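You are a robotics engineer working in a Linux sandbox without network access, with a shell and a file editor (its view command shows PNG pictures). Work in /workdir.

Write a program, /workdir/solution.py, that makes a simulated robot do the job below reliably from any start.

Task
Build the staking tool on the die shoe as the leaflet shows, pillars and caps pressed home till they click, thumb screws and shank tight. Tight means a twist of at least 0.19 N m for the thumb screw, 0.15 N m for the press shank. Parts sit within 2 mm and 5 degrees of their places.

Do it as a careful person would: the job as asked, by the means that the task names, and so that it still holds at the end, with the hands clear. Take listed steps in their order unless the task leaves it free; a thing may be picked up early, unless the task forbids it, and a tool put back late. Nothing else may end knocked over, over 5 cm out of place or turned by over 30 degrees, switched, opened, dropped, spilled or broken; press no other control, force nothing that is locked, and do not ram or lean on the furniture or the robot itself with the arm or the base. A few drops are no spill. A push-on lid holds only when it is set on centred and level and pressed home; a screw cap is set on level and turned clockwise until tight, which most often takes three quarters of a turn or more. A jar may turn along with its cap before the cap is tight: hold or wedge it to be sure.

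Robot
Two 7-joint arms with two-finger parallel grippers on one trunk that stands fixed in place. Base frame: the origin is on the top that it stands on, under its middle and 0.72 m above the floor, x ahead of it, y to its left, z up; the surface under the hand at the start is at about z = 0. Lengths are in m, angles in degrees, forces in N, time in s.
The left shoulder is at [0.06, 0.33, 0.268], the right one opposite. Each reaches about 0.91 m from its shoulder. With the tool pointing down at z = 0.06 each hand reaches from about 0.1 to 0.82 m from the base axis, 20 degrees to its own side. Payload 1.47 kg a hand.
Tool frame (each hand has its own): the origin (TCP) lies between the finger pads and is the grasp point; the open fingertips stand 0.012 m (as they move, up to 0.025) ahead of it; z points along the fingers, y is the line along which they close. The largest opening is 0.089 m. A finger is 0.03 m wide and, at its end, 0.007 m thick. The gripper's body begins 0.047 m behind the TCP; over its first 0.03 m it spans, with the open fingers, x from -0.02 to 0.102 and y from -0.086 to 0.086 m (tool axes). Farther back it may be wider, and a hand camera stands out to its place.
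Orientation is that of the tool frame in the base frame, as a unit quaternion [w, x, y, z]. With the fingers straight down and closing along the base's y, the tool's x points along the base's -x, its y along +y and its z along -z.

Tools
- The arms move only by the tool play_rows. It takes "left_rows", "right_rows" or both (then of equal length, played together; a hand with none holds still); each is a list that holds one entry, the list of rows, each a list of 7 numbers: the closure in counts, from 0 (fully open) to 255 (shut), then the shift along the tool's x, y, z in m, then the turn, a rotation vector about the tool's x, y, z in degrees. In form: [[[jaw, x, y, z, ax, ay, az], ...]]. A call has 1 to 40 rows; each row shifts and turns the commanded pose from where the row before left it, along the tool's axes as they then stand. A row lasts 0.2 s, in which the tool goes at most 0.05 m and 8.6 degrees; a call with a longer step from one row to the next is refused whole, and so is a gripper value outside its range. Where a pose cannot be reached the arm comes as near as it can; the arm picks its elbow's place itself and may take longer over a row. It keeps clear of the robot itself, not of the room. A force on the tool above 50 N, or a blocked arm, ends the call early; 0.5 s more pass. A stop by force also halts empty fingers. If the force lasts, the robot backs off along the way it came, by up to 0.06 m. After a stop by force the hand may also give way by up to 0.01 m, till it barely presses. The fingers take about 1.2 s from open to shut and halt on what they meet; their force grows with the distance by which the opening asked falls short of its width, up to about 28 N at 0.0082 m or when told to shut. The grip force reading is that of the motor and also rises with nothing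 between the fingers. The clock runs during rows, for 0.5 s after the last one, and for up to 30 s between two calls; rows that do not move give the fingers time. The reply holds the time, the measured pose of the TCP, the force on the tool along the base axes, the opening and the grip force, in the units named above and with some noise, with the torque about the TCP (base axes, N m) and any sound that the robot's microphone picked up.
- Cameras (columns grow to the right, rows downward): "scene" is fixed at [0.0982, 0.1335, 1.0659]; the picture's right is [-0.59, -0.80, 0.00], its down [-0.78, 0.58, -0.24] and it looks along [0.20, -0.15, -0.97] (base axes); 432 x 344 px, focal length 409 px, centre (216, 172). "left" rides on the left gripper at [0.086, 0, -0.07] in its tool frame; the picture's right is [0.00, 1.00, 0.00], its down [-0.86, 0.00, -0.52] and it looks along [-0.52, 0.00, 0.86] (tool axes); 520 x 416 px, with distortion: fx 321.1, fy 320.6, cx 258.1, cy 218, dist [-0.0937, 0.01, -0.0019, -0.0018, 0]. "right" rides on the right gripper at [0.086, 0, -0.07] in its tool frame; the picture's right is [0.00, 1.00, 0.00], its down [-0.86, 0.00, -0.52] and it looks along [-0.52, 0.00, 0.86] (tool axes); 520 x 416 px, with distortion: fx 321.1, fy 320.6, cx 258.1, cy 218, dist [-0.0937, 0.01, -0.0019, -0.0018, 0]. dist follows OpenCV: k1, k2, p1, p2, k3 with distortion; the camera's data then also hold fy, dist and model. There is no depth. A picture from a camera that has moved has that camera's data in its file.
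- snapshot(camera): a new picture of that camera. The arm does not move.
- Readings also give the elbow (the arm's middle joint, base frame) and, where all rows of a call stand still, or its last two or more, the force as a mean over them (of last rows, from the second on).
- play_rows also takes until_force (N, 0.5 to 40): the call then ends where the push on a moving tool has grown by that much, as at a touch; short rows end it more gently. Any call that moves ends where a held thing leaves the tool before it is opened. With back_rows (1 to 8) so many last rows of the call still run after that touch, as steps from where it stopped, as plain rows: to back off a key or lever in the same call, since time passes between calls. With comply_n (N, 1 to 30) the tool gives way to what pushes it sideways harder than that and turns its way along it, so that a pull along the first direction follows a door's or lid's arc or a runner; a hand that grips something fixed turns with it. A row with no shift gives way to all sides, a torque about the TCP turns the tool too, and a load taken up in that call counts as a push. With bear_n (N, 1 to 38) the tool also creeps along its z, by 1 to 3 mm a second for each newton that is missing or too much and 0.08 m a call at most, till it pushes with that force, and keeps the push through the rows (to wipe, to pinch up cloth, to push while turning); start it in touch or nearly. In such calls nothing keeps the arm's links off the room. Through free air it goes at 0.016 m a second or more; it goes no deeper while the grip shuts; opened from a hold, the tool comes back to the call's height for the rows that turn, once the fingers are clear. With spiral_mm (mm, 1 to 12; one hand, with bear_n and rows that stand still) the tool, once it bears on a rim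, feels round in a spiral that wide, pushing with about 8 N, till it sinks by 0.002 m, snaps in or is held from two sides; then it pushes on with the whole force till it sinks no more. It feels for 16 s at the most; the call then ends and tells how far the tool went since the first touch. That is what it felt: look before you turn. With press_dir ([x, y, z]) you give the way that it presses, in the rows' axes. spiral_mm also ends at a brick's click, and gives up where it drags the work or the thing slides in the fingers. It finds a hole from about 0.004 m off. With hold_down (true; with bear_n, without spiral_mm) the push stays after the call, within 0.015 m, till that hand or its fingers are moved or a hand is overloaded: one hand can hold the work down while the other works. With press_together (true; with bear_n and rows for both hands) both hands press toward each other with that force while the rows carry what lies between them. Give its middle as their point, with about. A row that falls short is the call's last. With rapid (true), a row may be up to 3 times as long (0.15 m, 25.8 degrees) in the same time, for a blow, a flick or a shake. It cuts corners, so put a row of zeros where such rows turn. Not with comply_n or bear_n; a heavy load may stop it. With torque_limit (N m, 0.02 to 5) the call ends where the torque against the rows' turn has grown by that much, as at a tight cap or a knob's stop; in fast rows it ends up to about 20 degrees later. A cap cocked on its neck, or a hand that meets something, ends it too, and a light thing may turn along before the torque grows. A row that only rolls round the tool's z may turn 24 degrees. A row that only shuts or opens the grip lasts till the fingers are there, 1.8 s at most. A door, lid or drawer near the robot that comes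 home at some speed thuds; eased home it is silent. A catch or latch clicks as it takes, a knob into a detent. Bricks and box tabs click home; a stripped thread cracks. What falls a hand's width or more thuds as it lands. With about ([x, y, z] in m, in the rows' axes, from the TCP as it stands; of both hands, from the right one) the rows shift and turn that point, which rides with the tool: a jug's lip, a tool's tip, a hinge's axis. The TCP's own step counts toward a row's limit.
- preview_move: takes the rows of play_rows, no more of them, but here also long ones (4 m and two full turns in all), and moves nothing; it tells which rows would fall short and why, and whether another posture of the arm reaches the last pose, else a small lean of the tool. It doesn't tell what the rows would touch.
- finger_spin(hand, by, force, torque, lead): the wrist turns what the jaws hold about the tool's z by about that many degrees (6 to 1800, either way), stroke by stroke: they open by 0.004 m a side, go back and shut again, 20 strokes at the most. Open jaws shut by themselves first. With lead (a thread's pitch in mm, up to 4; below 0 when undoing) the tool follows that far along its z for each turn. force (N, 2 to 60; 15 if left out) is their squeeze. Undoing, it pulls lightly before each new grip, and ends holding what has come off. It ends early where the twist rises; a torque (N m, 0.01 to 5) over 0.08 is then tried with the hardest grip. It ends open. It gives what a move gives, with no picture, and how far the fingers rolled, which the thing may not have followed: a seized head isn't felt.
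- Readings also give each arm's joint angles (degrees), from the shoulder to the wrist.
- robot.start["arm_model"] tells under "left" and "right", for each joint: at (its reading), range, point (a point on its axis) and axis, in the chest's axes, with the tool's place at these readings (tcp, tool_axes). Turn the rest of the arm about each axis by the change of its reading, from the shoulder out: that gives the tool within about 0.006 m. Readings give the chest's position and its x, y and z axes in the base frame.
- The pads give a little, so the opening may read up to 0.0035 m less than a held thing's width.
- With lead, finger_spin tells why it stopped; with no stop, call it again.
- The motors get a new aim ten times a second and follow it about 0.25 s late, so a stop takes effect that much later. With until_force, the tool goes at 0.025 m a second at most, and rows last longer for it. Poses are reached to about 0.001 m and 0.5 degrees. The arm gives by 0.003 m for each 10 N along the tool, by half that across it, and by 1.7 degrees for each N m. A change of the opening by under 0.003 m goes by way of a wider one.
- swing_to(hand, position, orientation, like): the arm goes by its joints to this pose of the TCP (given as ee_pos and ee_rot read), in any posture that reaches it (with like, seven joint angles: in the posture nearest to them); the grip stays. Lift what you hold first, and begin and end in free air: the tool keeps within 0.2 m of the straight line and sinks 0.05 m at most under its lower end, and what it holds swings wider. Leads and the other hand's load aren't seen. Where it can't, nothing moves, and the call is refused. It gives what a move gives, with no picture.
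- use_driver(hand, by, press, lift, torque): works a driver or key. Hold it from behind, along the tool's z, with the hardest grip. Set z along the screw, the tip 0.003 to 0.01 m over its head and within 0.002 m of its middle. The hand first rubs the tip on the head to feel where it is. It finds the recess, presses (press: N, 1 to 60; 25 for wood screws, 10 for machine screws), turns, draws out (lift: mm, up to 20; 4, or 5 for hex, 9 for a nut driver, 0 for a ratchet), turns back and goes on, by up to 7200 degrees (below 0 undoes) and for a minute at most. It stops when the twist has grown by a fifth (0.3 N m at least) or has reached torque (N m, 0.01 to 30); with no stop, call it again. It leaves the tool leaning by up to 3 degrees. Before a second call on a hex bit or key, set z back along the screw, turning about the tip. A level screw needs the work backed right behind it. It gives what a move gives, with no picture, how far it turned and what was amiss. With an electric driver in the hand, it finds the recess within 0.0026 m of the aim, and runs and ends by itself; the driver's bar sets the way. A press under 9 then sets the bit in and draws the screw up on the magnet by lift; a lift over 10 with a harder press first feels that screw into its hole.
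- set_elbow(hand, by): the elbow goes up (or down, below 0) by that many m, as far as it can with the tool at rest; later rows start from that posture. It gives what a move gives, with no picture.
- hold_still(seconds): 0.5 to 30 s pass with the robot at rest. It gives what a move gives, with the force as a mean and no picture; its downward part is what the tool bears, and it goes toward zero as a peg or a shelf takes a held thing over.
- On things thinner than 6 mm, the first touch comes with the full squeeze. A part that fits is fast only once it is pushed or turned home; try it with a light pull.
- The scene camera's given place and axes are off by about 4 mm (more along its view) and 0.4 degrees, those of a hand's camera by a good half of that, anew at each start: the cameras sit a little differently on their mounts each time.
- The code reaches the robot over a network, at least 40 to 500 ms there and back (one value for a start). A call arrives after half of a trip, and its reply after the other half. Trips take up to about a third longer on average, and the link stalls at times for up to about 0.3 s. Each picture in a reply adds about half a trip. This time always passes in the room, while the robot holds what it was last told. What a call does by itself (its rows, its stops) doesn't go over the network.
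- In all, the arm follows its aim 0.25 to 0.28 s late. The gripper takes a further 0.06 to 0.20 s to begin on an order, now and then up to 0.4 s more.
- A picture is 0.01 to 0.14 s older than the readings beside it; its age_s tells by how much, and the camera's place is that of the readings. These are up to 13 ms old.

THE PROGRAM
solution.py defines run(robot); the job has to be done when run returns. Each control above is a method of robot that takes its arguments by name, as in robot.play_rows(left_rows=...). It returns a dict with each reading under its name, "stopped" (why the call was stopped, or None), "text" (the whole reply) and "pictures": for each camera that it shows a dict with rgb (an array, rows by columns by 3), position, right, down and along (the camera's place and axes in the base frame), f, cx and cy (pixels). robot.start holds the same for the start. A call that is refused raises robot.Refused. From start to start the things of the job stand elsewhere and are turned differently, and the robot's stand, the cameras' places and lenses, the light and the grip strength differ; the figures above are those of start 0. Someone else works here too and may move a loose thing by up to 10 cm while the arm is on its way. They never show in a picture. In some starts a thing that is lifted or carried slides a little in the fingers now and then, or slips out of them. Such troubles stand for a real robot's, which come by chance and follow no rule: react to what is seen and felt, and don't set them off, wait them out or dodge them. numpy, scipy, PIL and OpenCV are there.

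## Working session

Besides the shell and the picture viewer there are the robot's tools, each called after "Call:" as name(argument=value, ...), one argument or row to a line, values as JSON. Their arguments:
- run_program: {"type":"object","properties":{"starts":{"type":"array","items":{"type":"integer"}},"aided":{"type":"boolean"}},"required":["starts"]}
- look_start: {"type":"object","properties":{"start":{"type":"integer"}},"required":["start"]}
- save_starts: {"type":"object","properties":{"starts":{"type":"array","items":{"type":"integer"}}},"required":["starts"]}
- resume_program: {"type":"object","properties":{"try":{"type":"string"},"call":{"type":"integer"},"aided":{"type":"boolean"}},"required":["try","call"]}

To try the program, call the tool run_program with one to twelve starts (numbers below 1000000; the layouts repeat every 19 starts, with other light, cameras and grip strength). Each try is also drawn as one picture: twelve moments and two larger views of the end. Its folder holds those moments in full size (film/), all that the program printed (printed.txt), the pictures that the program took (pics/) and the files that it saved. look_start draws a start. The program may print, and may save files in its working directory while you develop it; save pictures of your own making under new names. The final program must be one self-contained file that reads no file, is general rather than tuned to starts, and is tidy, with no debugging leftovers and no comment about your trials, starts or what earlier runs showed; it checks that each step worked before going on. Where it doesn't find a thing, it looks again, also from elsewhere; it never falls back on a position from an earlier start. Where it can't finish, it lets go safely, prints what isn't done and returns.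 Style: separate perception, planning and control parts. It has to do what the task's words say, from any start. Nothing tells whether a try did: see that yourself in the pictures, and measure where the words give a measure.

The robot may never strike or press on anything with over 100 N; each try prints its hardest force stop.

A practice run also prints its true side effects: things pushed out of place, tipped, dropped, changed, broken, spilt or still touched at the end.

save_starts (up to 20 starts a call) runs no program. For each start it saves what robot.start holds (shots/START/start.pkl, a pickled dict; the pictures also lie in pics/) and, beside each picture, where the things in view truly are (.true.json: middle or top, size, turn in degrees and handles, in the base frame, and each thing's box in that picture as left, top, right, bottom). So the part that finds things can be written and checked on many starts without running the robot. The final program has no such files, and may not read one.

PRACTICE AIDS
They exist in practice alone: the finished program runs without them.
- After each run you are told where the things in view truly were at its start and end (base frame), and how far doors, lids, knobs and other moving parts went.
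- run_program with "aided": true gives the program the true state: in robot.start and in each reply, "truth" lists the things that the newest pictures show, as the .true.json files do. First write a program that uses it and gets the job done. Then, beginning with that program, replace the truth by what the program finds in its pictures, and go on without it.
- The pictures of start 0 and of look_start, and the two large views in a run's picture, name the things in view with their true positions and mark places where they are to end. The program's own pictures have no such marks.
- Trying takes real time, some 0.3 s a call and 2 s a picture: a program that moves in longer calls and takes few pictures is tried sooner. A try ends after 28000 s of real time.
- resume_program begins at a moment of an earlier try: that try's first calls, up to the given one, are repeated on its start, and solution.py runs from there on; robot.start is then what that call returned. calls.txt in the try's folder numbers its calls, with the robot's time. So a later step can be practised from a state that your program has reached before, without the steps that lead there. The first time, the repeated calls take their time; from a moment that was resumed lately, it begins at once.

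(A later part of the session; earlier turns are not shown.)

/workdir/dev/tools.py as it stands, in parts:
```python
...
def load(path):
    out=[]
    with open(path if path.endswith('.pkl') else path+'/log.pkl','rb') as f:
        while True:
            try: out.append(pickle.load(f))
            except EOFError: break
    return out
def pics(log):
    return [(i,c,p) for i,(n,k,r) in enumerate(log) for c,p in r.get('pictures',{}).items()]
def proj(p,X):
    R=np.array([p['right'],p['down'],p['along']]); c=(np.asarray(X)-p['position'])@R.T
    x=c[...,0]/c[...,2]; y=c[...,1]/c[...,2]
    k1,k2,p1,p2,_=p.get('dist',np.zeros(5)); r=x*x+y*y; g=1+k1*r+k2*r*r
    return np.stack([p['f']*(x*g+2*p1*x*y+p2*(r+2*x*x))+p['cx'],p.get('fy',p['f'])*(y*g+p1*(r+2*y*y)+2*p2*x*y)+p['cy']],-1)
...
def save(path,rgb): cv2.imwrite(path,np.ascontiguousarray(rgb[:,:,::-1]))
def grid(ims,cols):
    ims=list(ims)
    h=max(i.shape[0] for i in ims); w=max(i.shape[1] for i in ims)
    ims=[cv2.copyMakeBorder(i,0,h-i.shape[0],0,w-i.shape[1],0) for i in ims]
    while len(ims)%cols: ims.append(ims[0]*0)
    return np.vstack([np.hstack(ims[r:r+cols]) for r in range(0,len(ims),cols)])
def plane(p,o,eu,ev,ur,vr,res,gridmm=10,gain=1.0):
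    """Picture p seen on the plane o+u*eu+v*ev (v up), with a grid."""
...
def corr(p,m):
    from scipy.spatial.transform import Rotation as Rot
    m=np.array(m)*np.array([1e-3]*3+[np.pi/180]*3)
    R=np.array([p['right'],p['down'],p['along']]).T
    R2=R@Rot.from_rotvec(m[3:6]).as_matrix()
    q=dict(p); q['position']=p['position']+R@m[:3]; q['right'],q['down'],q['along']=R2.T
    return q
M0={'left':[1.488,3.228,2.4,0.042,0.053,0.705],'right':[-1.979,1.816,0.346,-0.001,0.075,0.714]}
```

View /workdir/tmp/m.png

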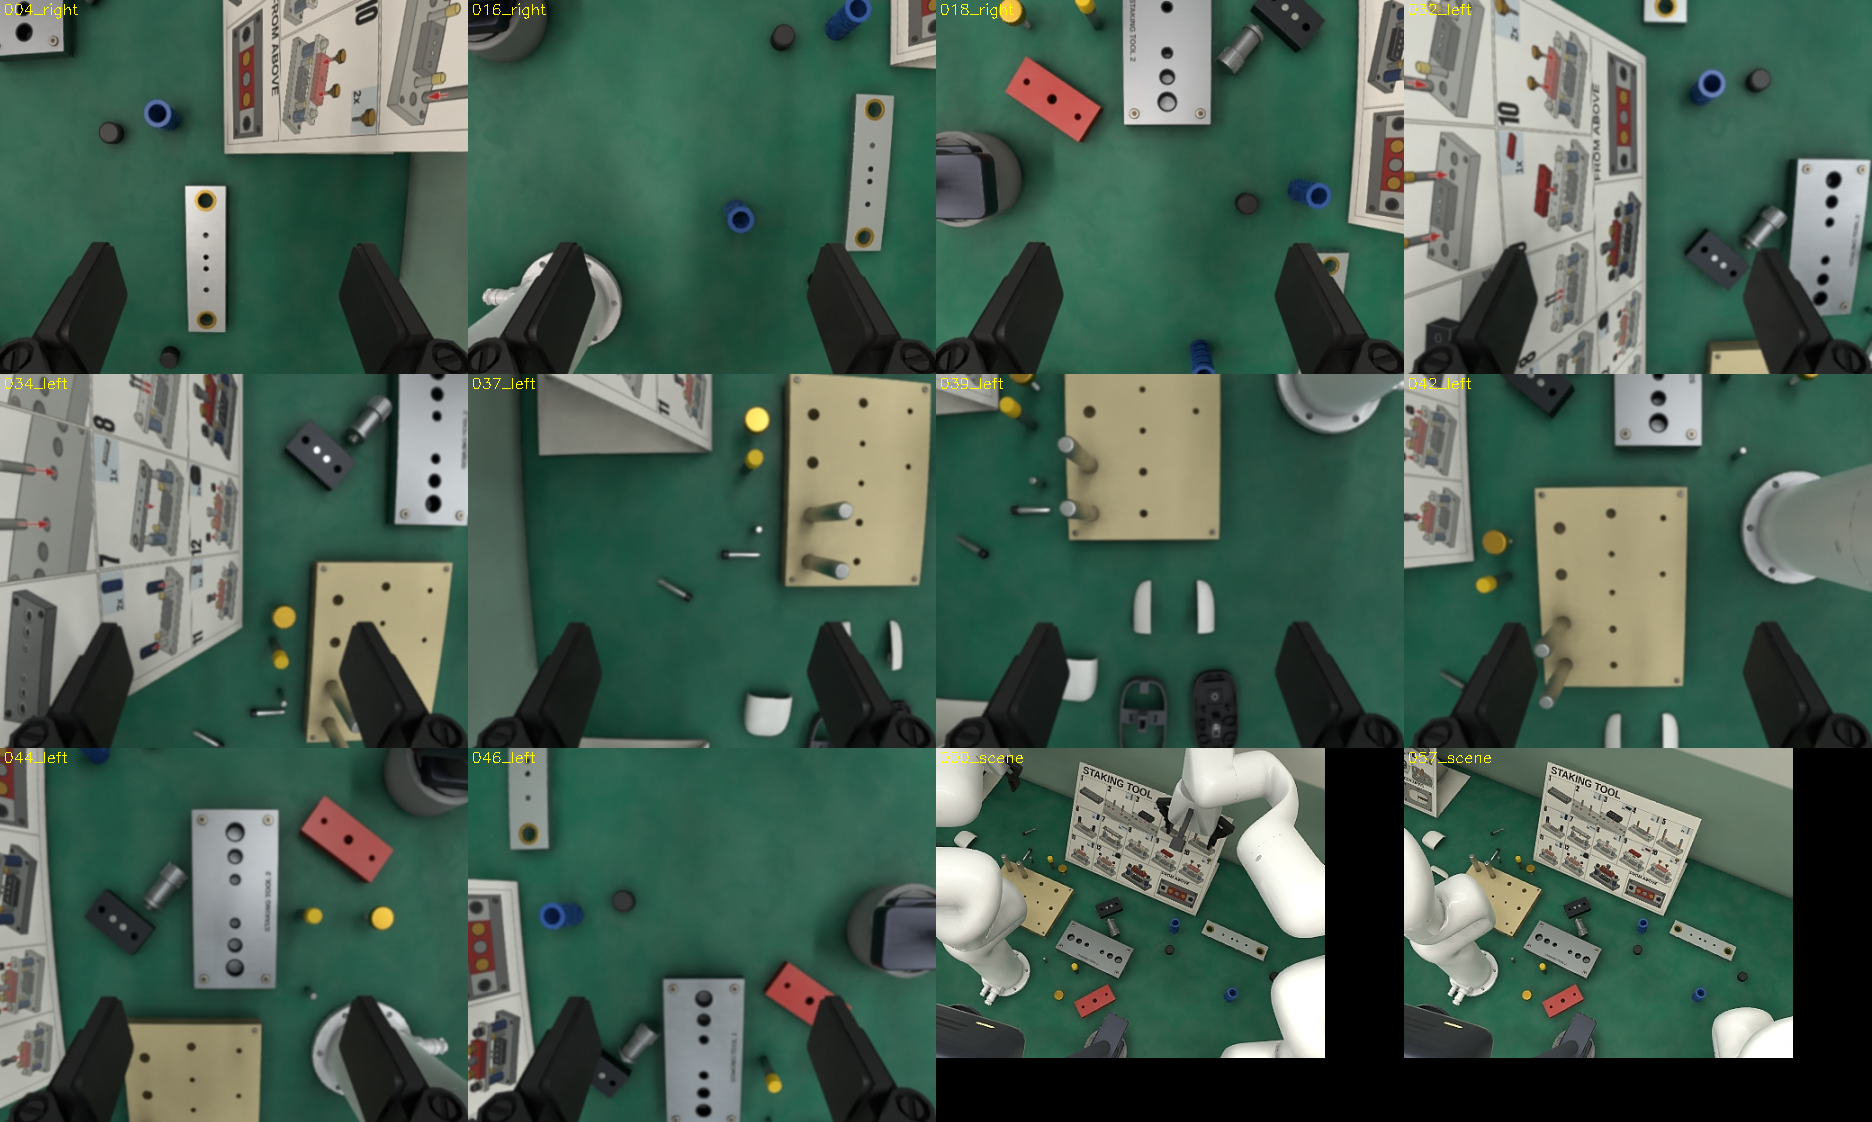

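```bash
cd /workdir; cat > tmp/a.py <<'E'
import sys; sys.path.insert(0,'dev')
from tools import *
log=load('runs/006_start0'); P=pics(log)[3:]
def dirs(y): a=np.radians(y); return [np.cos(a),np.sin(a),0],[-np.sin(a),np.cos(a),0]
def pl(k,o,yaw,ur,vr,res,g=5):
    i,c,p=P[k]; return plane(corr(p,M0[c]),o,*dirs(yaw),ur,vr,res,gridmm=g,gain=1.5)
a=pl(80,[0.429,-0.344,0.012],-71,(-0.1,0.1),(-0.03,0.03),0.0002)
b=pl(72,[0.28,-0.35,0.016],39,(-0.055,0.055),(-0.03,0.03),0.0002)
c=pl(64,[0.424,-0.009,0.016],169,(-0.04,0.04),(-0.03,0.03),0.0002)
d=pl(9,[0.209,0.367,0.0045],62+90,(-0.03,0.03),(-0.012,0.012),0.0001)
i,cc,p=P[33]; e=plane(corr(p,M0[cc]),[0.416,-0.142,0],[0,0,1],[1,0,0],(-0.005,0.07),(-0.012,0.012),0.0001,gridmm=5,gain=1.5)
l4=load('runs/005_start0'); i,cc,p=pics(l4)[-1]
i,cc,p=pics(l4)[2]
f=plane(corr(p,M0[cc]),[0.353,0.21,0.02],[0,-1,0],[1,0,0],(-0.14,0.14),(-0.11,0.11),0.0004,gridmm=10,gain=1)
save('tmp/m.png',grid([grid([grid([a,np.hstack([b,c])],1),f],2),np.hstack([d,e])],1))
E
python3 tmp/a.py
```

```text
(no output)
```

View /workdir/tmp/m.png

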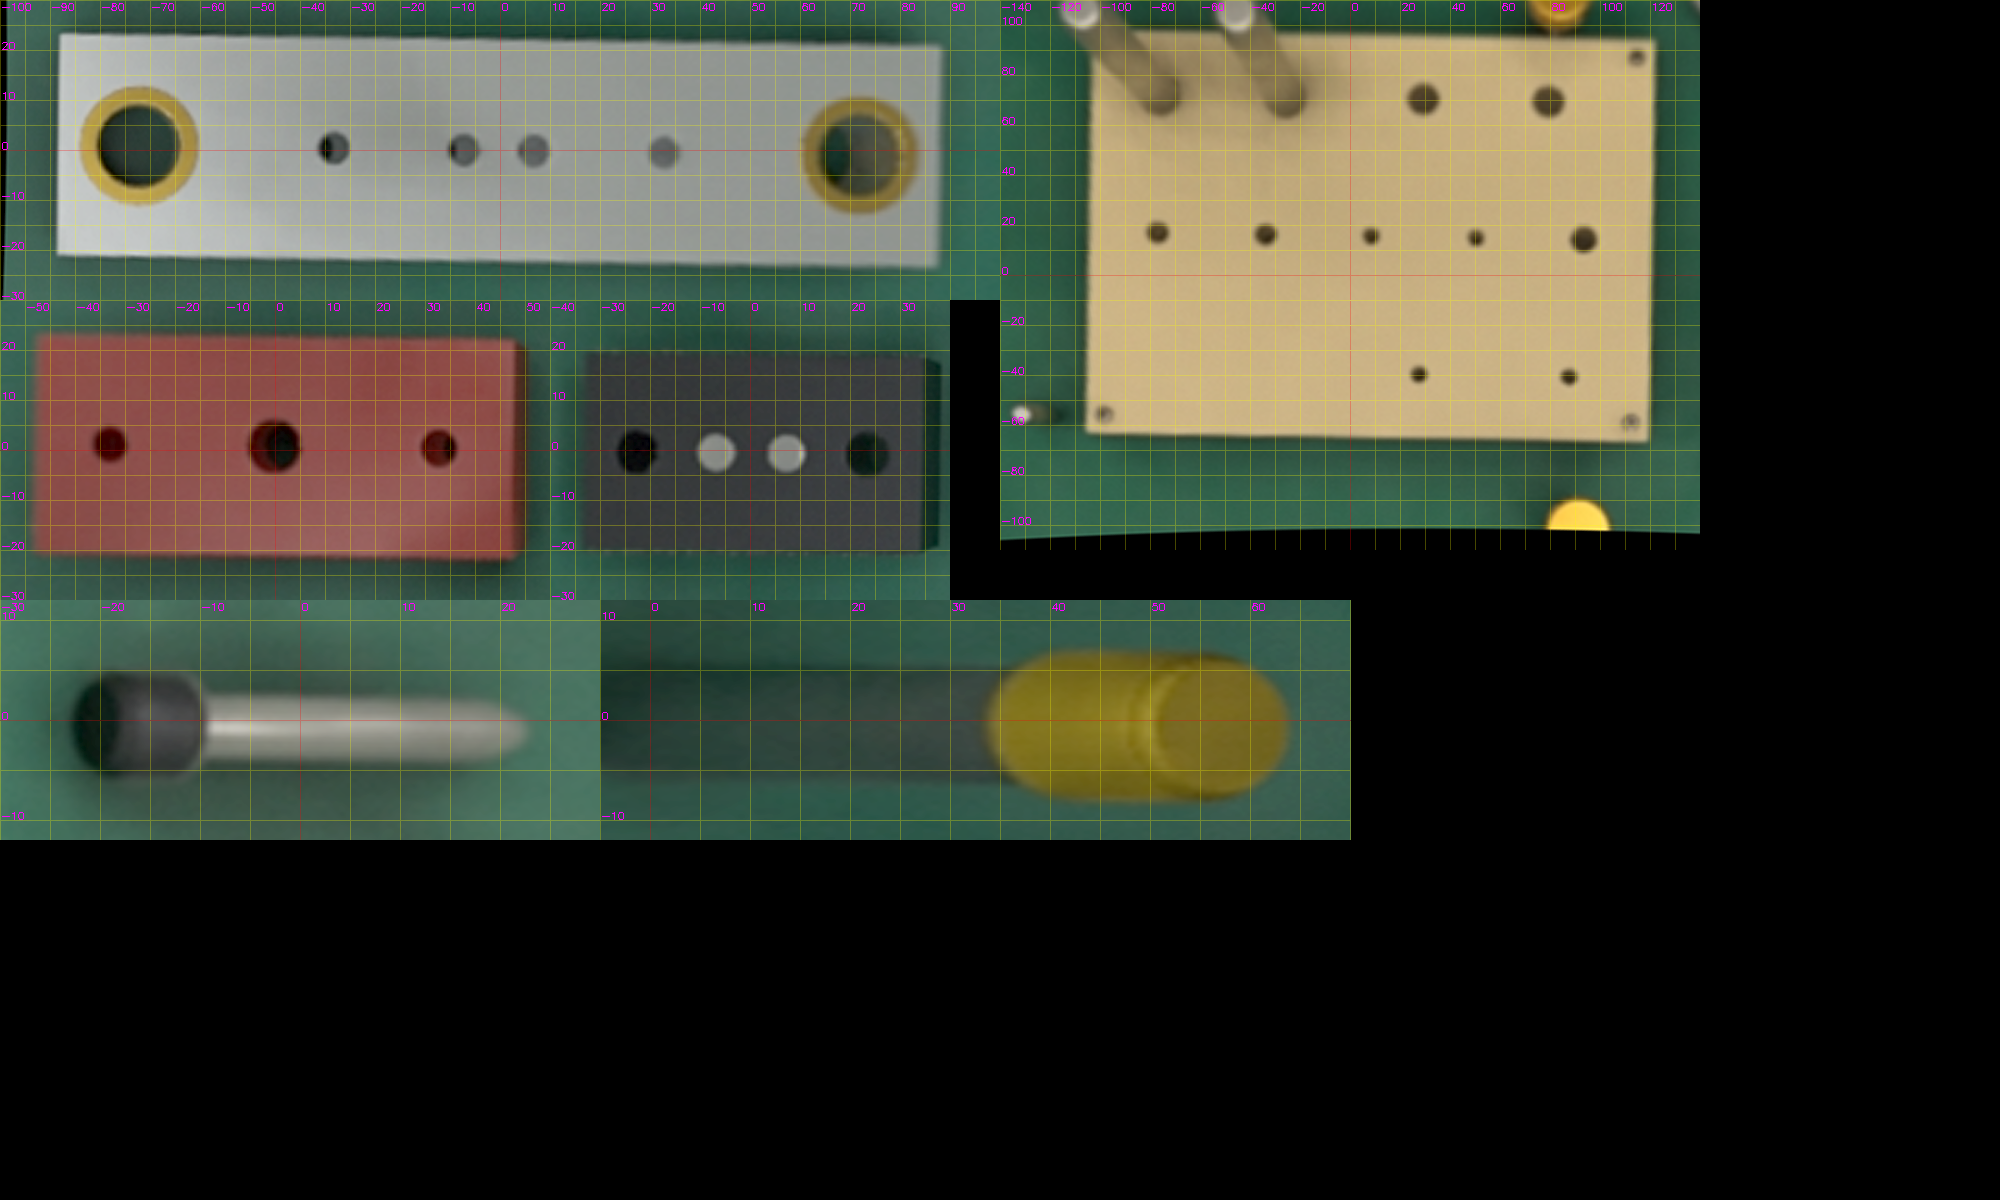

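```bash
cd /workdir
cat > tmp/col.py <<'E'
import sys; sys.path.insert(0,'dev')
from tools import *
import collections
np.set_printoptions(precision=2,suppress=True,linewidth=170)
D=collections.defaultdict(list)
for st in (1,2,3,5,6,16):
    log=load(f'runs/007_start{st}')
    mats=[]
    for i,c,p in pics(log)[3:-1]:
        im=cv2.blur(p['rgb'],(3,3)).astype(float)+1
        g=(im[...,1]>1.3*im[...,0])&(im[...,1]>1.08*im[...,2])
        mat=np.median(im[g],0); mats.append((c,mat))
        def add(n,X):
            u,v=proj(p,np.array(X))
            if 3<u<516 and 3<v<265: D[n].append(np.r_[im[int(v+.5),int(u+.5)]/mat[1]])
        D['mat'].extend(im[g][::3000]/mat[1])
        T=log[i][2]['truth']
        for t in T:
            X=np.array(t['centre'])
            if t['tilt']==0 and t['name']!='leaflet':
                X[2]=t['foot_top_z'][1]
                a=np.radians(t['yaw']); side=np.array([-np.sin(a),np.cos(a),0])
                if 'plate' in t['name'] or 'anvil' in t['name']: X+=side*0.012
                if 'spring' in t['name']: X+=side*0.011
            add(t['name'],X)
            if t['name']=='guide pillar': add('wood',[X[0]-0.09,X[1]-0.02,0.02])
    for c in ('left','right'):
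        m=np.array([b for a,b in mats if a==c]); print(st,c,m.min(0),m.max(0),(m/m[:,1:2]).mean(0),(m/m[:,1:2]).std(0))
for k,v in D.items():
    v=np.array(v); f=np.c_[v[:,0]/v[:,1],v[:,2]/v[:,1],v[:,1]]
    if len(v)>8: print(f'{k:16s}{len(v):5d} r/g',np.percentile(f[:,0],[2,15,50,85,98]),'b/g',np.percentile(f[:,1],[2,15,50,85,98]),'g',np.percentile(f[:,2],[2,15,50,85,98]))
E
python3 tmp/col.py
```

```text
1 left [ 52. 102.  81.] [ 59. 115.  91.] [0.51 1.   0.79] [0.02 0.   0.01]
1 right [46. 95. 76.] [ 54. 107.  87.] [0.49 1.   0.81] [0.01 0.   0.  ]
2 left [38. 80. 62.] [ 52. 103.  81.] [0.49 1.   0.78] [0.01 0.   0.01]
2 right [39. 82. 64.] [ 49. 101.  79.] [0.48 1.   0.78] [0.01 0.   0.  ]
3 left [38. 82. 66.] [ 53. 102.  84.] [0.48 1.   0.81] [0.02 0.   0.01]
3 right [39. 78. 61.] [ 51. 103.  81.] [0.5  1.   0.78] [0.01 0.   0.01]
5 left [45. 95. 78.] [ 52. 105.  87.] [0.49 1.   0.83] [0.01 0.   0.  ]
5 right [ 56. 123. 103.] [ 66. 148. 125.] [0.46 1.   0.84] [0.01 0.   0.  ]
6 left [45. 89. 64.] [ 54. 104.  75.] [0.5  1.   0.72] [0.01 0.   0.  ]
6 right [38. 77. 58.] [50. 96. 73.] [0.51 1.   0.75] [0.02 0.   0.01]
16 left [41. 84. 66.] [ 51. 102.  81.] [0.5  1.   0.79] [0.01 0.   0.  ]
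16 right [35. 75. 59.] [48. 95. 75.] [0.49 1.   0.79] [0.01 0.   0.  ]
mat              5749 r/g [0.38 0.43 0.51 0.57 0.66] b/g [0.71 0.75 0.79 0.83 0.87] g [0.49 0.83 1.   1.1  1.22]
anvil block        30 r/g [0.9  0.91 0.97 0.99 1.01] b/g [0.98 1.01 1.04 1.07 1.12] g [0.37 0.45 0.57 0.77 0.91]
backing plate      24 r/g [1.74 1.89 2.16 2.95 3.16] b/g [0.83 0.86 0.94 1.   1.03] g [0.55 0.6  0.93 1.03 1.12]
die spring         39 r/g [0.43 0.52 0.62 0.76 0.82] b/g [0.81 1.05 1.41 1.68 1.75] g [0.58 0.75 0.92 1.09 1.23]
pillar cap         49 r/g [0.94 0.99 1.02 1.04 1.06] b/g [0.89 0.95 0.98 1.04 1.06] g [0.51 0.55 0.77 0.83 0.95]
punch plate        18 r/g [0.93 0.97 1.   1.02 1.03] b/g [0.92 0.95 0.97 1.   1.01] g [1.55 1.71 1.97 2.6  2.68]
staking punch      76 r/g [0.47 0.78 0.96 1.01 1.06] b/g [0.76 0.84 0.91 0.97 0.99] g [0.48 0.78 1.21 1.81 2.  ]
thumb screw        58 r/g [1.04 1.14 1.28 1.32 1.34] b/g [0.28 0.31 0.34 0.45 0.52] g [0.81 1.15 1.54 2.32 2.62]
dowel pin          41 r/g [0.55 0.73 0.93 1.   1.01] b/g [0.8  0.85 0.92 0.96 1.  ] g [0.73 1.   1.29 1.92 2.37]
wood               32 r/g [1.05 1.08 1.1  1.11 1.12] b/g [0.7  0.74 0.76 0.79 0.8 ] g [1.8  1.86 1.99 2.06 2.14]
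guide pillar       20 r/g [0.96 0.98 1.   1.01 1.02] b/g [0.85 0.91 0.97 1.   1.  ] g [1.31 1.4  1.72 2.62 2.85]
stop post          29 r/g [1.12 1.18 1.21 1.22 1.23] b/g [0.2  0.21 0.24 0.28 0.36] g [1.64 1.82 1.9  2.04 2.28]
```

```bash
cd /workdir; ls; ls dev runs tmp
```

```text
dev
pics
runs
shots
solution.py
start0
tmp
dev:
base0.py
exp0.py
kin0.py
mosaic.py
rec.py
tools.py

runs:
002_start1
003_start0
004_start0
005_start0
006_start0
007_start1
007_start16
007_start2
007_start3
007_start5
007_start6

tmp:
a.py
all.txt
ba.py
col.py
k.py
m.png
m2.png
m_left.png
m_right.png
m_scene.png
mos.py
summ.py
```

```bash
cd /workdir; cat dev/base0.py dev/kin0.py dev/exp0.py dev/rec.py dev/tools.py dev/mosaic.py
```

```text
import numpy as np, cv2, time, os, pickle
from scipy.spatial.transform import Rotation as Rot
np.set_printoptions(precision=4, suppress=True)
DOWN = np.diag([-1.,1,-1])
def rz(d): return Rot.from_euler('z',d,degrees=True).as_matrix()
def ry(d): return Rot.from_euler('y',d,degrees=True).as_matrix()
def rx(d): return Rot.from_euler('x',d,degrees=True).as_matrix()
def q2m(q): return Rot.from_quat([q[1],q[2],q[3],q[0]]).as_matrix()
def m2q(m):
    q=Rot.from_matrix(m).as_quat(); return [float(q[3]),float(q[0]),float(q[1]),float(q[2])]
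class Arm:
    def __init__(s,robot,side):
        s.r=robot; s.side=side; s.jaw=0; s.upd(robot.start)
    def upd(s,rep):
        s.rep=rep
        s.p=np.array(rep[s.side+'_ee_pos']); s.R=q2m(rep[s.side+'_ee_rot'])
        return rep
    def rows(s,p,R,step=0.04,turn=8,jaw=None):
        p=np.array(p,float)
        if jaw is not None: s.jaw=jaw
        rv=Rot.from_matrix(s.R.T@R).as_rotvec(degrees=True)
        n=int(max(1,np.ceil(np.linalg.norm(p-s.p)/step),np.ceil(np.linalg.norm(rv)/turn)))
        rows=[]; Rc=s.R.copy(); dR=Rot.from_rotvec(rv/n,degrees=True).as_matrix()
        for i in range(n):
            rows.append([int(s.jaw)]+list(map(float,Rc.T@(p-s.p)/n))+list(map(float,rv/n))); Rc=Rc@dR
        return rows
    def play(s,rows,**k):
        return s.upd(s.r.play_rows(**{s.side+'_rows':[rows]},**k))
    def go(s,p,R=None,step=0.04,turn=8,jaw=None,**k):
        R=s.R if R is None else R
        rows=s.rows(p,R,step,turn,jaw)
        for i in range(0,len(rows),40):
            rep=s.play(rows[i:i+40],**k)
            if rep['stopped']: break
        print('go',s.side,np.array(p),'err mm',(s.p-p)*1000,'deg',Rot.from_matrix(s.R@R.T).as_rotvec(degrees=True),rep['stopped'],rep['time_s'],rep[s.side+'_joint angles'])
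        return rep
    def snap(s):
        return s.r.snapshot(camera=s.side)
CAM=np.array([0.086,0,-0.07])
class Kin:
    def __init__(s,start,side):
        m=start['arm_model'][side]
        s.at=np.radians(m['at']); s.lim=np.radians(m['range']); off=np.array(start['chest position'])
        s.pt=np.array(m['point'])+off; s.ax=np.array(m['axis']); s.ax/=np.linalg.norm(s.ax,axis=1)[:,None]
        s.tcp=np.array(m['tcp'])+off; s.R0=np.array(m['tool_axes']).T; s.side=side
    def fk(s,q):
        R=np.eye(3); t=np.zeros(3); pts=[]; axs=[]
        for a,p,d in zip(s.ax,s.pt,q-s.at):
            pts.append(R@p+t); axs.append(R@a)
            Ri=cv2.Rodrigues(a*d)[0]; t=t+R@(p-Ri@p); R=R@Ri
        return R@s.tcp+t,R@s.R0,np.array(pts),np.array(axs)
    def ik(s,p,R,q,pref=None,n=60):
        q=q.copy()
        for i in range(n):
            pp,RR,pts,axs=s.fk(q)
            e=np.r_[p-pp,0.3*cv2.Rodrigues(R@RR.T)[0].ravel()]
            J=np.vstack([np.cross(axs,pp-pts).T,0.3*axs.T])
            Ji=J.T@np.linalg.inv(J@J.T+1e-4*np.eye(6))
            dq=Ji@e
            if pref is not None and i<n-8: dq+=(np.eye(7)-Ji@J)@((pref-q)*np.array([.3,.3,1,.1,.5,.1,0]))*0.3
            q=np.clip(q+dq*min(1,0.4/max(abs(dq).max(),1e-9)),s.lim[:,0]+0.05,s.lim[:,1]-0.05)
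        return q,np.linalg.norm(e)
CAMR=np.array([[0,1,0],[-0.8549,0,-0.5188],[-0.5188,0,0.8549]]).T
def plan(A,p,R):
    K=A.K; sg=-1 if A.side=='left' else 1
    d=np.array(p)-K.pt[0]; az=np.arctan2(d[1],d[0])*sg
    best=None
    for q7 in (-2,0,2):
        pref=np.array([az,0,0,2,0,1.2,q7])
        q,e=K.ik(np.array(p),R,pref,pref)
        c=e*1000+np.sum(((q-pref)*[1,0,1,0,.5,0,0])**2)+abs(q[6])*0.1
        if best is None or c<best[0]: best=(c,q,e)
    return best[1],best[2]
def swing(A,p,R):
    q,e=plan(A,p,R)
    try:
        rep=A.upd(A.r.swing_to(hand=A.side,position=list(map(float,p)),orientation=m2q(R),like=list(map(float,np.degrees(q)))))
        print('swing',A.side,np.array(p),'ik',round(e,4),np.degrees(q).round(),'got',rep[A.side+'_joint angles'],'err',(A.p-p)*1000,rep['time_s'],rep['stopped'])
        return True
    except A.r.Refused as ex:
        print('refused',A.side,p,np.degrees(q).round(),e,ex); return False
def viewpose(target,dist,yaw,pitch):
    R=rz(yaw)@ry(31.25-pitch)@DOWN
    return np.array(target)-R@CAMR[:,2]*dist-R@CAM,R
def setup(robot):
    robot=Rec(robot)
    L=Arm(robot,'left'); Rr=Arm(robot,'right')
    L.K=Kin(robot.start,'left'); Rr.K=Kin(robot.start,'right')
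    return robot,L,Rr
def grip(A,j):
    A.jaw=j; return A.play([[j,0,0,0,0,0,0]])
def tipz(w): return 0.012+np.sqrt(0.055**2-(0.035465-(0.089-w)/2)**2)-0.042039
def jawfor(w): return int(np.clip(round(255*(1-w/0.089)),0,255))
def fine(A,p,R,tol=0.0005,n=5,step=0.03):
    p=np.array(p,float)
    for i in range(n):
        rows=A.rows(p,R,step)
        rep=A.play(rows)
        if rep['stopped']: print('STOP',rep['stopped']); break
        if np.linalg.norm(A.p-p)<tol: break
def st(A,tag=''):
    r=A.rep; s=A.side
    extra={k:v for k,v in r.items() if not k.startswith(('left_','right_','chest','truth','pictures','text','time_s','left joints','right joints')) and v is not None}
    print(f"{tag:14s} t={r['time_s']} p={A.p*1000} F={r[s+'_force']} T={r[s+'_torque']} w={r[s+'_opening']} g={r[s+'_finger_force']}",extra)
def truth(rep,name,near=None):
    c=[t for t in rep['truth'] if t['name']==name]
    if near is not None and c: return min(c,key=lambda t:np.linalg.norm(np.array(t['centre'][:len(near)])-near))
    return c
class Rec:
    """Logs all calls and replies to log.pkl in the run folder."""
    def __init__(s,robot):
        s._r=robot; s.start=robot.start; s.Refused=robot.Refused
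        s._f=open('log.pkl','wb'); s._dump('start',{},robot.start)
    def _dump(s,n,k,rep):
        pickle.dump((n,k,rep),s._f); s._f.flush()
    def __getattr__(s,n):
        f=getattr(s._r,n)
        def g(**k):
            rep=f(**k); s._dump(n,k,rep); return rep
        return g
import pickle, numpy as np, cv2, json, glob, os
def load(path):
    out=[]
    with open(path if path.endswith('.pkl') else path+'/log.pkl','rb') as f:
        while True:
            try: out.append(pickle.load(f))
            except EOFError: break
    return out
def pics(log):
    return [(i,c,p) for i,(n,k,r) in enumerate(log) for c,p in r.get('pictures',{}).items()]
def proj(p,X):
    R=np.array([p['right'],p['down'],p['along']]); c=(np.asarray(X)-p['position'])@R.T
    x=c[...,0]/c[...,2]; y=c[...,1]/c[...,2]
    k1,k2,p1,p2,_=p.get('dist',np.zeros(5)); r=x*x+y*y; g=1+k1*r+k2*r*r
    return np.stack([p['f']*(x*g+2*p1*x*y+p2*(r+2*x*x))+p['cx'],p.get('fy',p['f'])*(y*g+p1*(r+2*y*y)+2*p2*x*y)+p['cy']],-1)
def ortho(p,c,z,w,h,res,yaw=0):
    a=np.radians(yaw); ex=np.array([np.cos(a),np.sin(a),0]); ey=np.array([-np.sin(a),np.cos(a),0])
    u,v=np.meshgrid(np.arange(-w/2,w/2,res),np.arange(-h/2,h/2,res))
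    X=np.array([c[0],c[1],z])-u[...,None]*ey-v[...,None]*ex
    q=proj(p,X).astype(np.float32)
    return cv2.remap(p['rgb'],q[...,0],q[...,1],cv2.INTER_CUBIC)
def save(path,rgb): cv2.imwrite(path,np.ascontiguousarray(rgb[:,:,::-1]))
def grid(ims,cols):
    ims=list(ims)
    h=max(i.shape[0] for i in ims); w=max(i.shape[1] for i in ims)
    ims=[cv2.copyMakeBorder(i,0,h-i.shape[0],0,w-i.shape[1],0) for i in ims]
    while len(ims)%cols: ims.append(ims[0]*0)
    return np.vstack([np.hstack(ims[r:r+cols]) for r in range(0,len(ims),cols)])
def plane(p,o,eu,ev,ur,vr,res,gridmm=10,gain=1.0):
    """Picture p seen on the plane o+u*eu+v*ev (v up), with a grid."""
    u,v=np.meshgrid(np.arange(ur[0],ur[1],res),np.arange(vr[1],vr[0],-res))
    X=np.array(o)+u[...,None]*np.array(eu)+v[...,None]*np.array(ev)
    q=proj(p,X).astype(np.float32)
    im=cv2.remap(p['rgb'],q[...,0],q[...,1],cv2.INTER_CUBIC)
    im=(255*(im/255.)**(1/gain)).astype(np.uint8)
    ov=im.copy()
    if gridmm:
        for a in range(int(np.ceil(ur[0]*1000/gridmm))*gridmm,int(ur[1]*1000)+1,gridmm):
            x=int(round((a/1000-ur[0])/res)); cv2.line(ov,(x,0),(x,9999),(255,0,0) if a==0 else (255,255,0),1)
            if a%(2*gridmm)==0: cv2.putText(im,str(a),(x+1,10),0,0.35,(255,0,255),1); cv2.putText(ov,str(a),(x+1,10),0,0.35,(255,0,255),1)
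        for a in range(int(np.ceil(vr[0]*1000/gridmm))*gridmm,int(vr[1]*1000)+1,gridmm):
            y=int(round((vr[1]-a/1000)/res)); cv2.line(ov,(0,y),(9999,y),(255,0,0) if a==0 else (255,255,0),1)
            if a%(2*gridmm)==0: cv2.putText(im,str(a),(1,y-1),0,0.35,(255,0,255),1); cv2.putText(ov,str(a),(1,y-1),0,0.35,(255,0,255),1)
    return cv2.addWeighted(im,0.72,ov,0.28,0)
def corr(p,m):
    from scipy.spatial.transform import Rotation as Rot
    m=np.array(m)*np.array([1e-3]*3+[np.pi/180]*3)
    R=np.array([p['right'],p['down'],p['along']]).T
    R2=R@Rot.from_rotvec(m[3:6]).as_matrix()
    q=dict(p); q['position']=p['position']+R@m[:3]; q['right'],q['down'],q['along']=R2.T
    return q
M0={'left':[1.488,3.228,2.4,0.042,0.053,0.705],'right':[-1.979,1.816,0.346,-0.001,0.075,0.714]}
import sys, cv2, numpy as np, os
def mosaic(files,out,cols=3,scale=1.0,flip=False,crop=None):
    ims=[]
    for f in files:
        im=cv2.imread(f)
        if crop: im=im[crop[1]:crop[3],crop[0]:crop[2]]
        if flip: im=im[::-1,::-1]
        im=cv2.resize(im,None,fx=scale,fy=scale,interpolation=cv2.INTER_CUBIC if scale>1 else cv2.INTER_AREA)
        cv2.putText(im,os.path.basename(f)[:-4],(3,14),0,0.5,(0,255,255),1)
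        ims.append(im)
    h=max(i.shape[0] for i in ims); w=max(i.shape[1] for i in ims)
    ims=[cv2.copyMakeBorder(i,0,h-i.shape[0],0,w-i.shape[1],0) for i in ims]
    while len(ims)%cols: ims.append(ims[0]*0)
    cv2.imwrite(out,np.vstack([np.hstack(ims[r:r+cols]) for r in range(0,len(ims),cols)]))
if __name__=='__main__':
    import argparse
    a=argparse.ArgumentParser(); a.add_argument('files',nargs='+'); a.add_argument('-c',type=int,default=3); a.add_argument('-s',type=float,default=1); a.add_argument('-f',action='store_true'); a.add_argument('-o',default='/workdir/tmp/m.png'); a.add_argument('--crop',type=int,nargs=4)
    a=a.parse_args(); mosaic(a.files,a.o,a.c,a.s,a.f,a.crop)
```

```bash
cd /workdir; ls start0/pics pics shots/0 shots/0/pics; cat shots/0/pics/*scene*.true.json | head -c 6000; cat tmp/ba.py
```

```text
pics:

shots/0:
pics
start.pkl

shots/0/pics:
000_left.json
000_left.png
000_left.true.json
000_right.json
000_right.png
000_right.true.json
000_scene.json
000_scene.png
000_scene.true.json

start0/pics:
000_left.json
000_left.png
000_right.json
000_right.png
000_scene.json
000_scene.png
{"time_s": 0.0, "things": [{"name": "anvil block", "centre": [0.424, -0.009, 0.008], "size": [0.068, 0.04, 0.016], "yaw": 169.0, "tilt": 0, "foot_top_z": [0.0, 0.016], "box": [173, 128, 197, 157]}, {"name": "punch plate", "centre": [0.429, -0.344, 0.006], "size": [0.176, 0.044, 0.012], "yaw": -71.0, "tilt": 0, "foot_top_z": [0.0, 0.012], "box": [256, 47, 303, 103]}, {"name": "backing plate", "centre": [0.28, -0.35, 0.008], "size": [0.096, 0.044, 0.016], "yaw": 39.0, "tilt": 0, "foot_top_z": [0.0, 0.016], "box": [296, 100, 334, 124]}, {"name": "dowel pin", "centre": [0.569, 0.206, 0.015], "size": [0.008, 0.008, 0.03], "yaw": 123.0, "tilt": 0, "foot_top_z": [0.0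, 0.03]}, {"name": "stop post", "centre": [0.416, -0.142, 0.029], "size": [0.015, 0.015, 0.058], "yaw": -15.0, "tilt": 0, "foot_top_z": [0.0, 0.058], "box": [223, 107, 229, 120]}, {"name": "die spring", "centre": [0.192, -0.014, 0.024], "size": [0.026, 0.025, 0.048], "yaw": -108.0, "tilt": 0, "foot_top_z": [0.0, 0.048], "box": [233, 201, 244, 214]}, {"name": "staking punch", "centre": [0.209, 0.367, 0.004], "size": [0.011, 0.011, 0.044], "yaw": 62.0, "tilt": 86, "foot_top_z": [-0.003, 0.012], "box": [109, 285, 114, 304]}, {"name": "dowel pin", "centre": [0.295, 0.333, 0.015], "size": [0.008, 0.008, 0.03], "yaw": -110.0, "tilt": 0, "foot_top_z": [0.0, 0.03]}, {"name": "stop post", "centre": [0.49, 0.263, 0.029], "size": [0.015, 0.015, 0.058], "yaw": 170.0, "tilt": 0, "foot_top_z": [0.0, 0.058]}, {"name": "die spring", "centre": [0.299, -0.457, 0.024], "size": [0.026, 0.025, 0.048], "yaw": -134.0, "tilt": 0, "foot_top_z": [0.0, 0.048], "box": [335, 75, 349, 92]}, {"name": "staking punch", "centre": [0.459, 0.054, 0.004], "size": [0.011, 0.011, 0.044], "yaw": -48.0, "tilt": 86, "foot_top_z": [-0.003, 0.012], "box": [150, 144, 167, 149]}, {"name": "guide pillar", "centre": [0.423, 0.285, 0.05], "size": [0.016, 0.016, 0.092], "yaw": -90.0, "tilt": 0, "foot_top_z": [0.004, 0.096], "box": [80, 197, 95, 209]}, {"name": "thumb screw", "centre": [0.46, 0.127, 0.02], "size": [0.024, 0.024, 0.039], "yaw": 23.0, "tilt": 0, "foot_top_z": [0.0, 0.039], "box": [130, 155, 139, 163]}, {"name": "pillar cap", "centre": [0.069, -0.194, 0.008], "size": [0.024, 0.024, 0.015], "yaw": 174.0, "tilt": 0, "foot_top_z": [0.0, 0.015], "box": [316, 201, 326, 211]}, {"name": "guide pillar", "centre": [0.423, 0.235, 0.05], "size": [0.016, 0.016, 0.092], "yaw": -90.0, "tilt": 0, "foot_top_z": [0.004, 0.096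]}, {"name": "thumb screw", "centre": [0.253, 0.117, 0.02], "size": [0.024, 0.024, 0.039], "yaw": 132.0, "tilt": 0, "foot_top_z": [0.0, 0.039], "box": [178, 214, 188, 224]}]}import sys; sys.path.insert(0,'dev')
from tools import *
from scipy.optimize import least_squares
from scipy.spatial.transform import Rotation as Rot
from scipy.ndimage import map_coordinates, gaussian_filter1d
np.set_printoptions(precision=3,suppress=True,linewidth=150)
log=load('runs/004_start0'); P=pics(log)[3:]
hs=np.array([71,46.5,22.7,-22.7,-46.5,-71])/1000; rs=np.array([10,8,6,6,8,10])/1000
obs=[]
for idx,(i,c,p) in enumerate(P):
    g=p['rgb'].astype(float).mean(2)
    # coarse
    best=None
    th=np.linspace(0,2*np.pi,24,endpoint=False); ring=np.stack([np.cos(th),np.sin(th),0*th],1)
    def samp(X):
        q=proj(p,X); return map_coordinates(g,[q[...,1],q[...,0]],order=1,mode='nearest')
    C0=np.array([[0.316,-0.0475+h,0.022] for h in hs])
    for dx in np.arange(-8,9)*1e-3:
        for dy in np.arange(-8,9)*1e-3:
            C=C0+[dx,dy,0]
            s=(samp(C[:,None]+ring*(rs+0.001)[:,None,None])-samp(C[:,None]+ring*(rs-0.001)[:,None,None])).mean()
            if best is None or s>best[0]: best=(s,C)
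    for k,Cc in enumerate(best[1]):
        Cc=Cc.copy(); r=rs[k]
        for it in range(3):
            th=np.linspace(0,2*np.pi,48,endpoint=False); ring=np.stack([np.cos(th),np.sin(th),0*th],1)
            t=np.arange(-2,2.01,0.1)*1e-3
            v=samp(Cc+ring[:,None]*(r+t)[None,:,None])
            d=gaussian_filter1d(v,3,axis=1,order=1)
            j=d[:,3:-3].argmax(1)+3; a=np.arange(48)
            off=0.5*(d[a,j-1]-d[a,j+1])/(d[a,j-1]-2*d[a,j]+d[a,j+1]-1e-9)
            e=t[j]+np.clip(off,-1,1)*1e-4
            A=np.c_[ring[:,:2],np.ones(48)]; w=np.ones(48)
            for _ in range(5):
                x=np.linalg.lstsq(A*w[:,None],e*w,rcond=None)[0]; res=e-A@x; w=1/np.sqrt(1+(res/1.5e-4)**2)
            Cc[:2]+=x[:2]; r+=x[2]
        obs.append((idx,k,proj(p,Cc),r,res.std()))
def corr(p,m):
    R=np.array([p['right'],p['down'],p['along']]).T
    R2=R@Rot.from_rotvec(m[3:6]).as_matrix()
    q=dict(p); q['position']=p['position']+R@m[:3]; q['right'],q['down'],q['along']=R2.T
    if len(m)>6: q['f']=p['f']*(1+m[6]); q['fy']=p['fy']*(1+m[6]); q['cx']=p['cx']+m[7]; q['cy']=p['cy']+m[8]
    return q
for nm in (6,9):
    def f(x):
        m={'left':x[:nm],'right':x[nm:2*nm]}; X=x[2*nm:].reshape(6,3)
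        cams=[corr(p,m[c]) for i,c,p in P]
        return np.concatenate([proj(cams[i],X[k])-uv for i,k,uv,_,_ in obs])
    r=least_squares(f,np.r_[np.zeros(2*nm),C0.ravel()],loss='soft_l1',f_scale=0.3,x_scale='jac')
    print('rms',r.fun.std()); print(r.x[:2*nm].reshape(2,nm)*np.array([1e3]*3+[57.3]*3+[100,1,1])[:nm]); print(r.x[2*nm:].reshape(6,3)*1e3)
    e=r.fun.reshape(-1,6,2); print(np.c_[e.mean(1),e.std(1)].T)
print(np.array([o[3] for o in obs]).reshape(-1,6).mean(0)*1e3)
```

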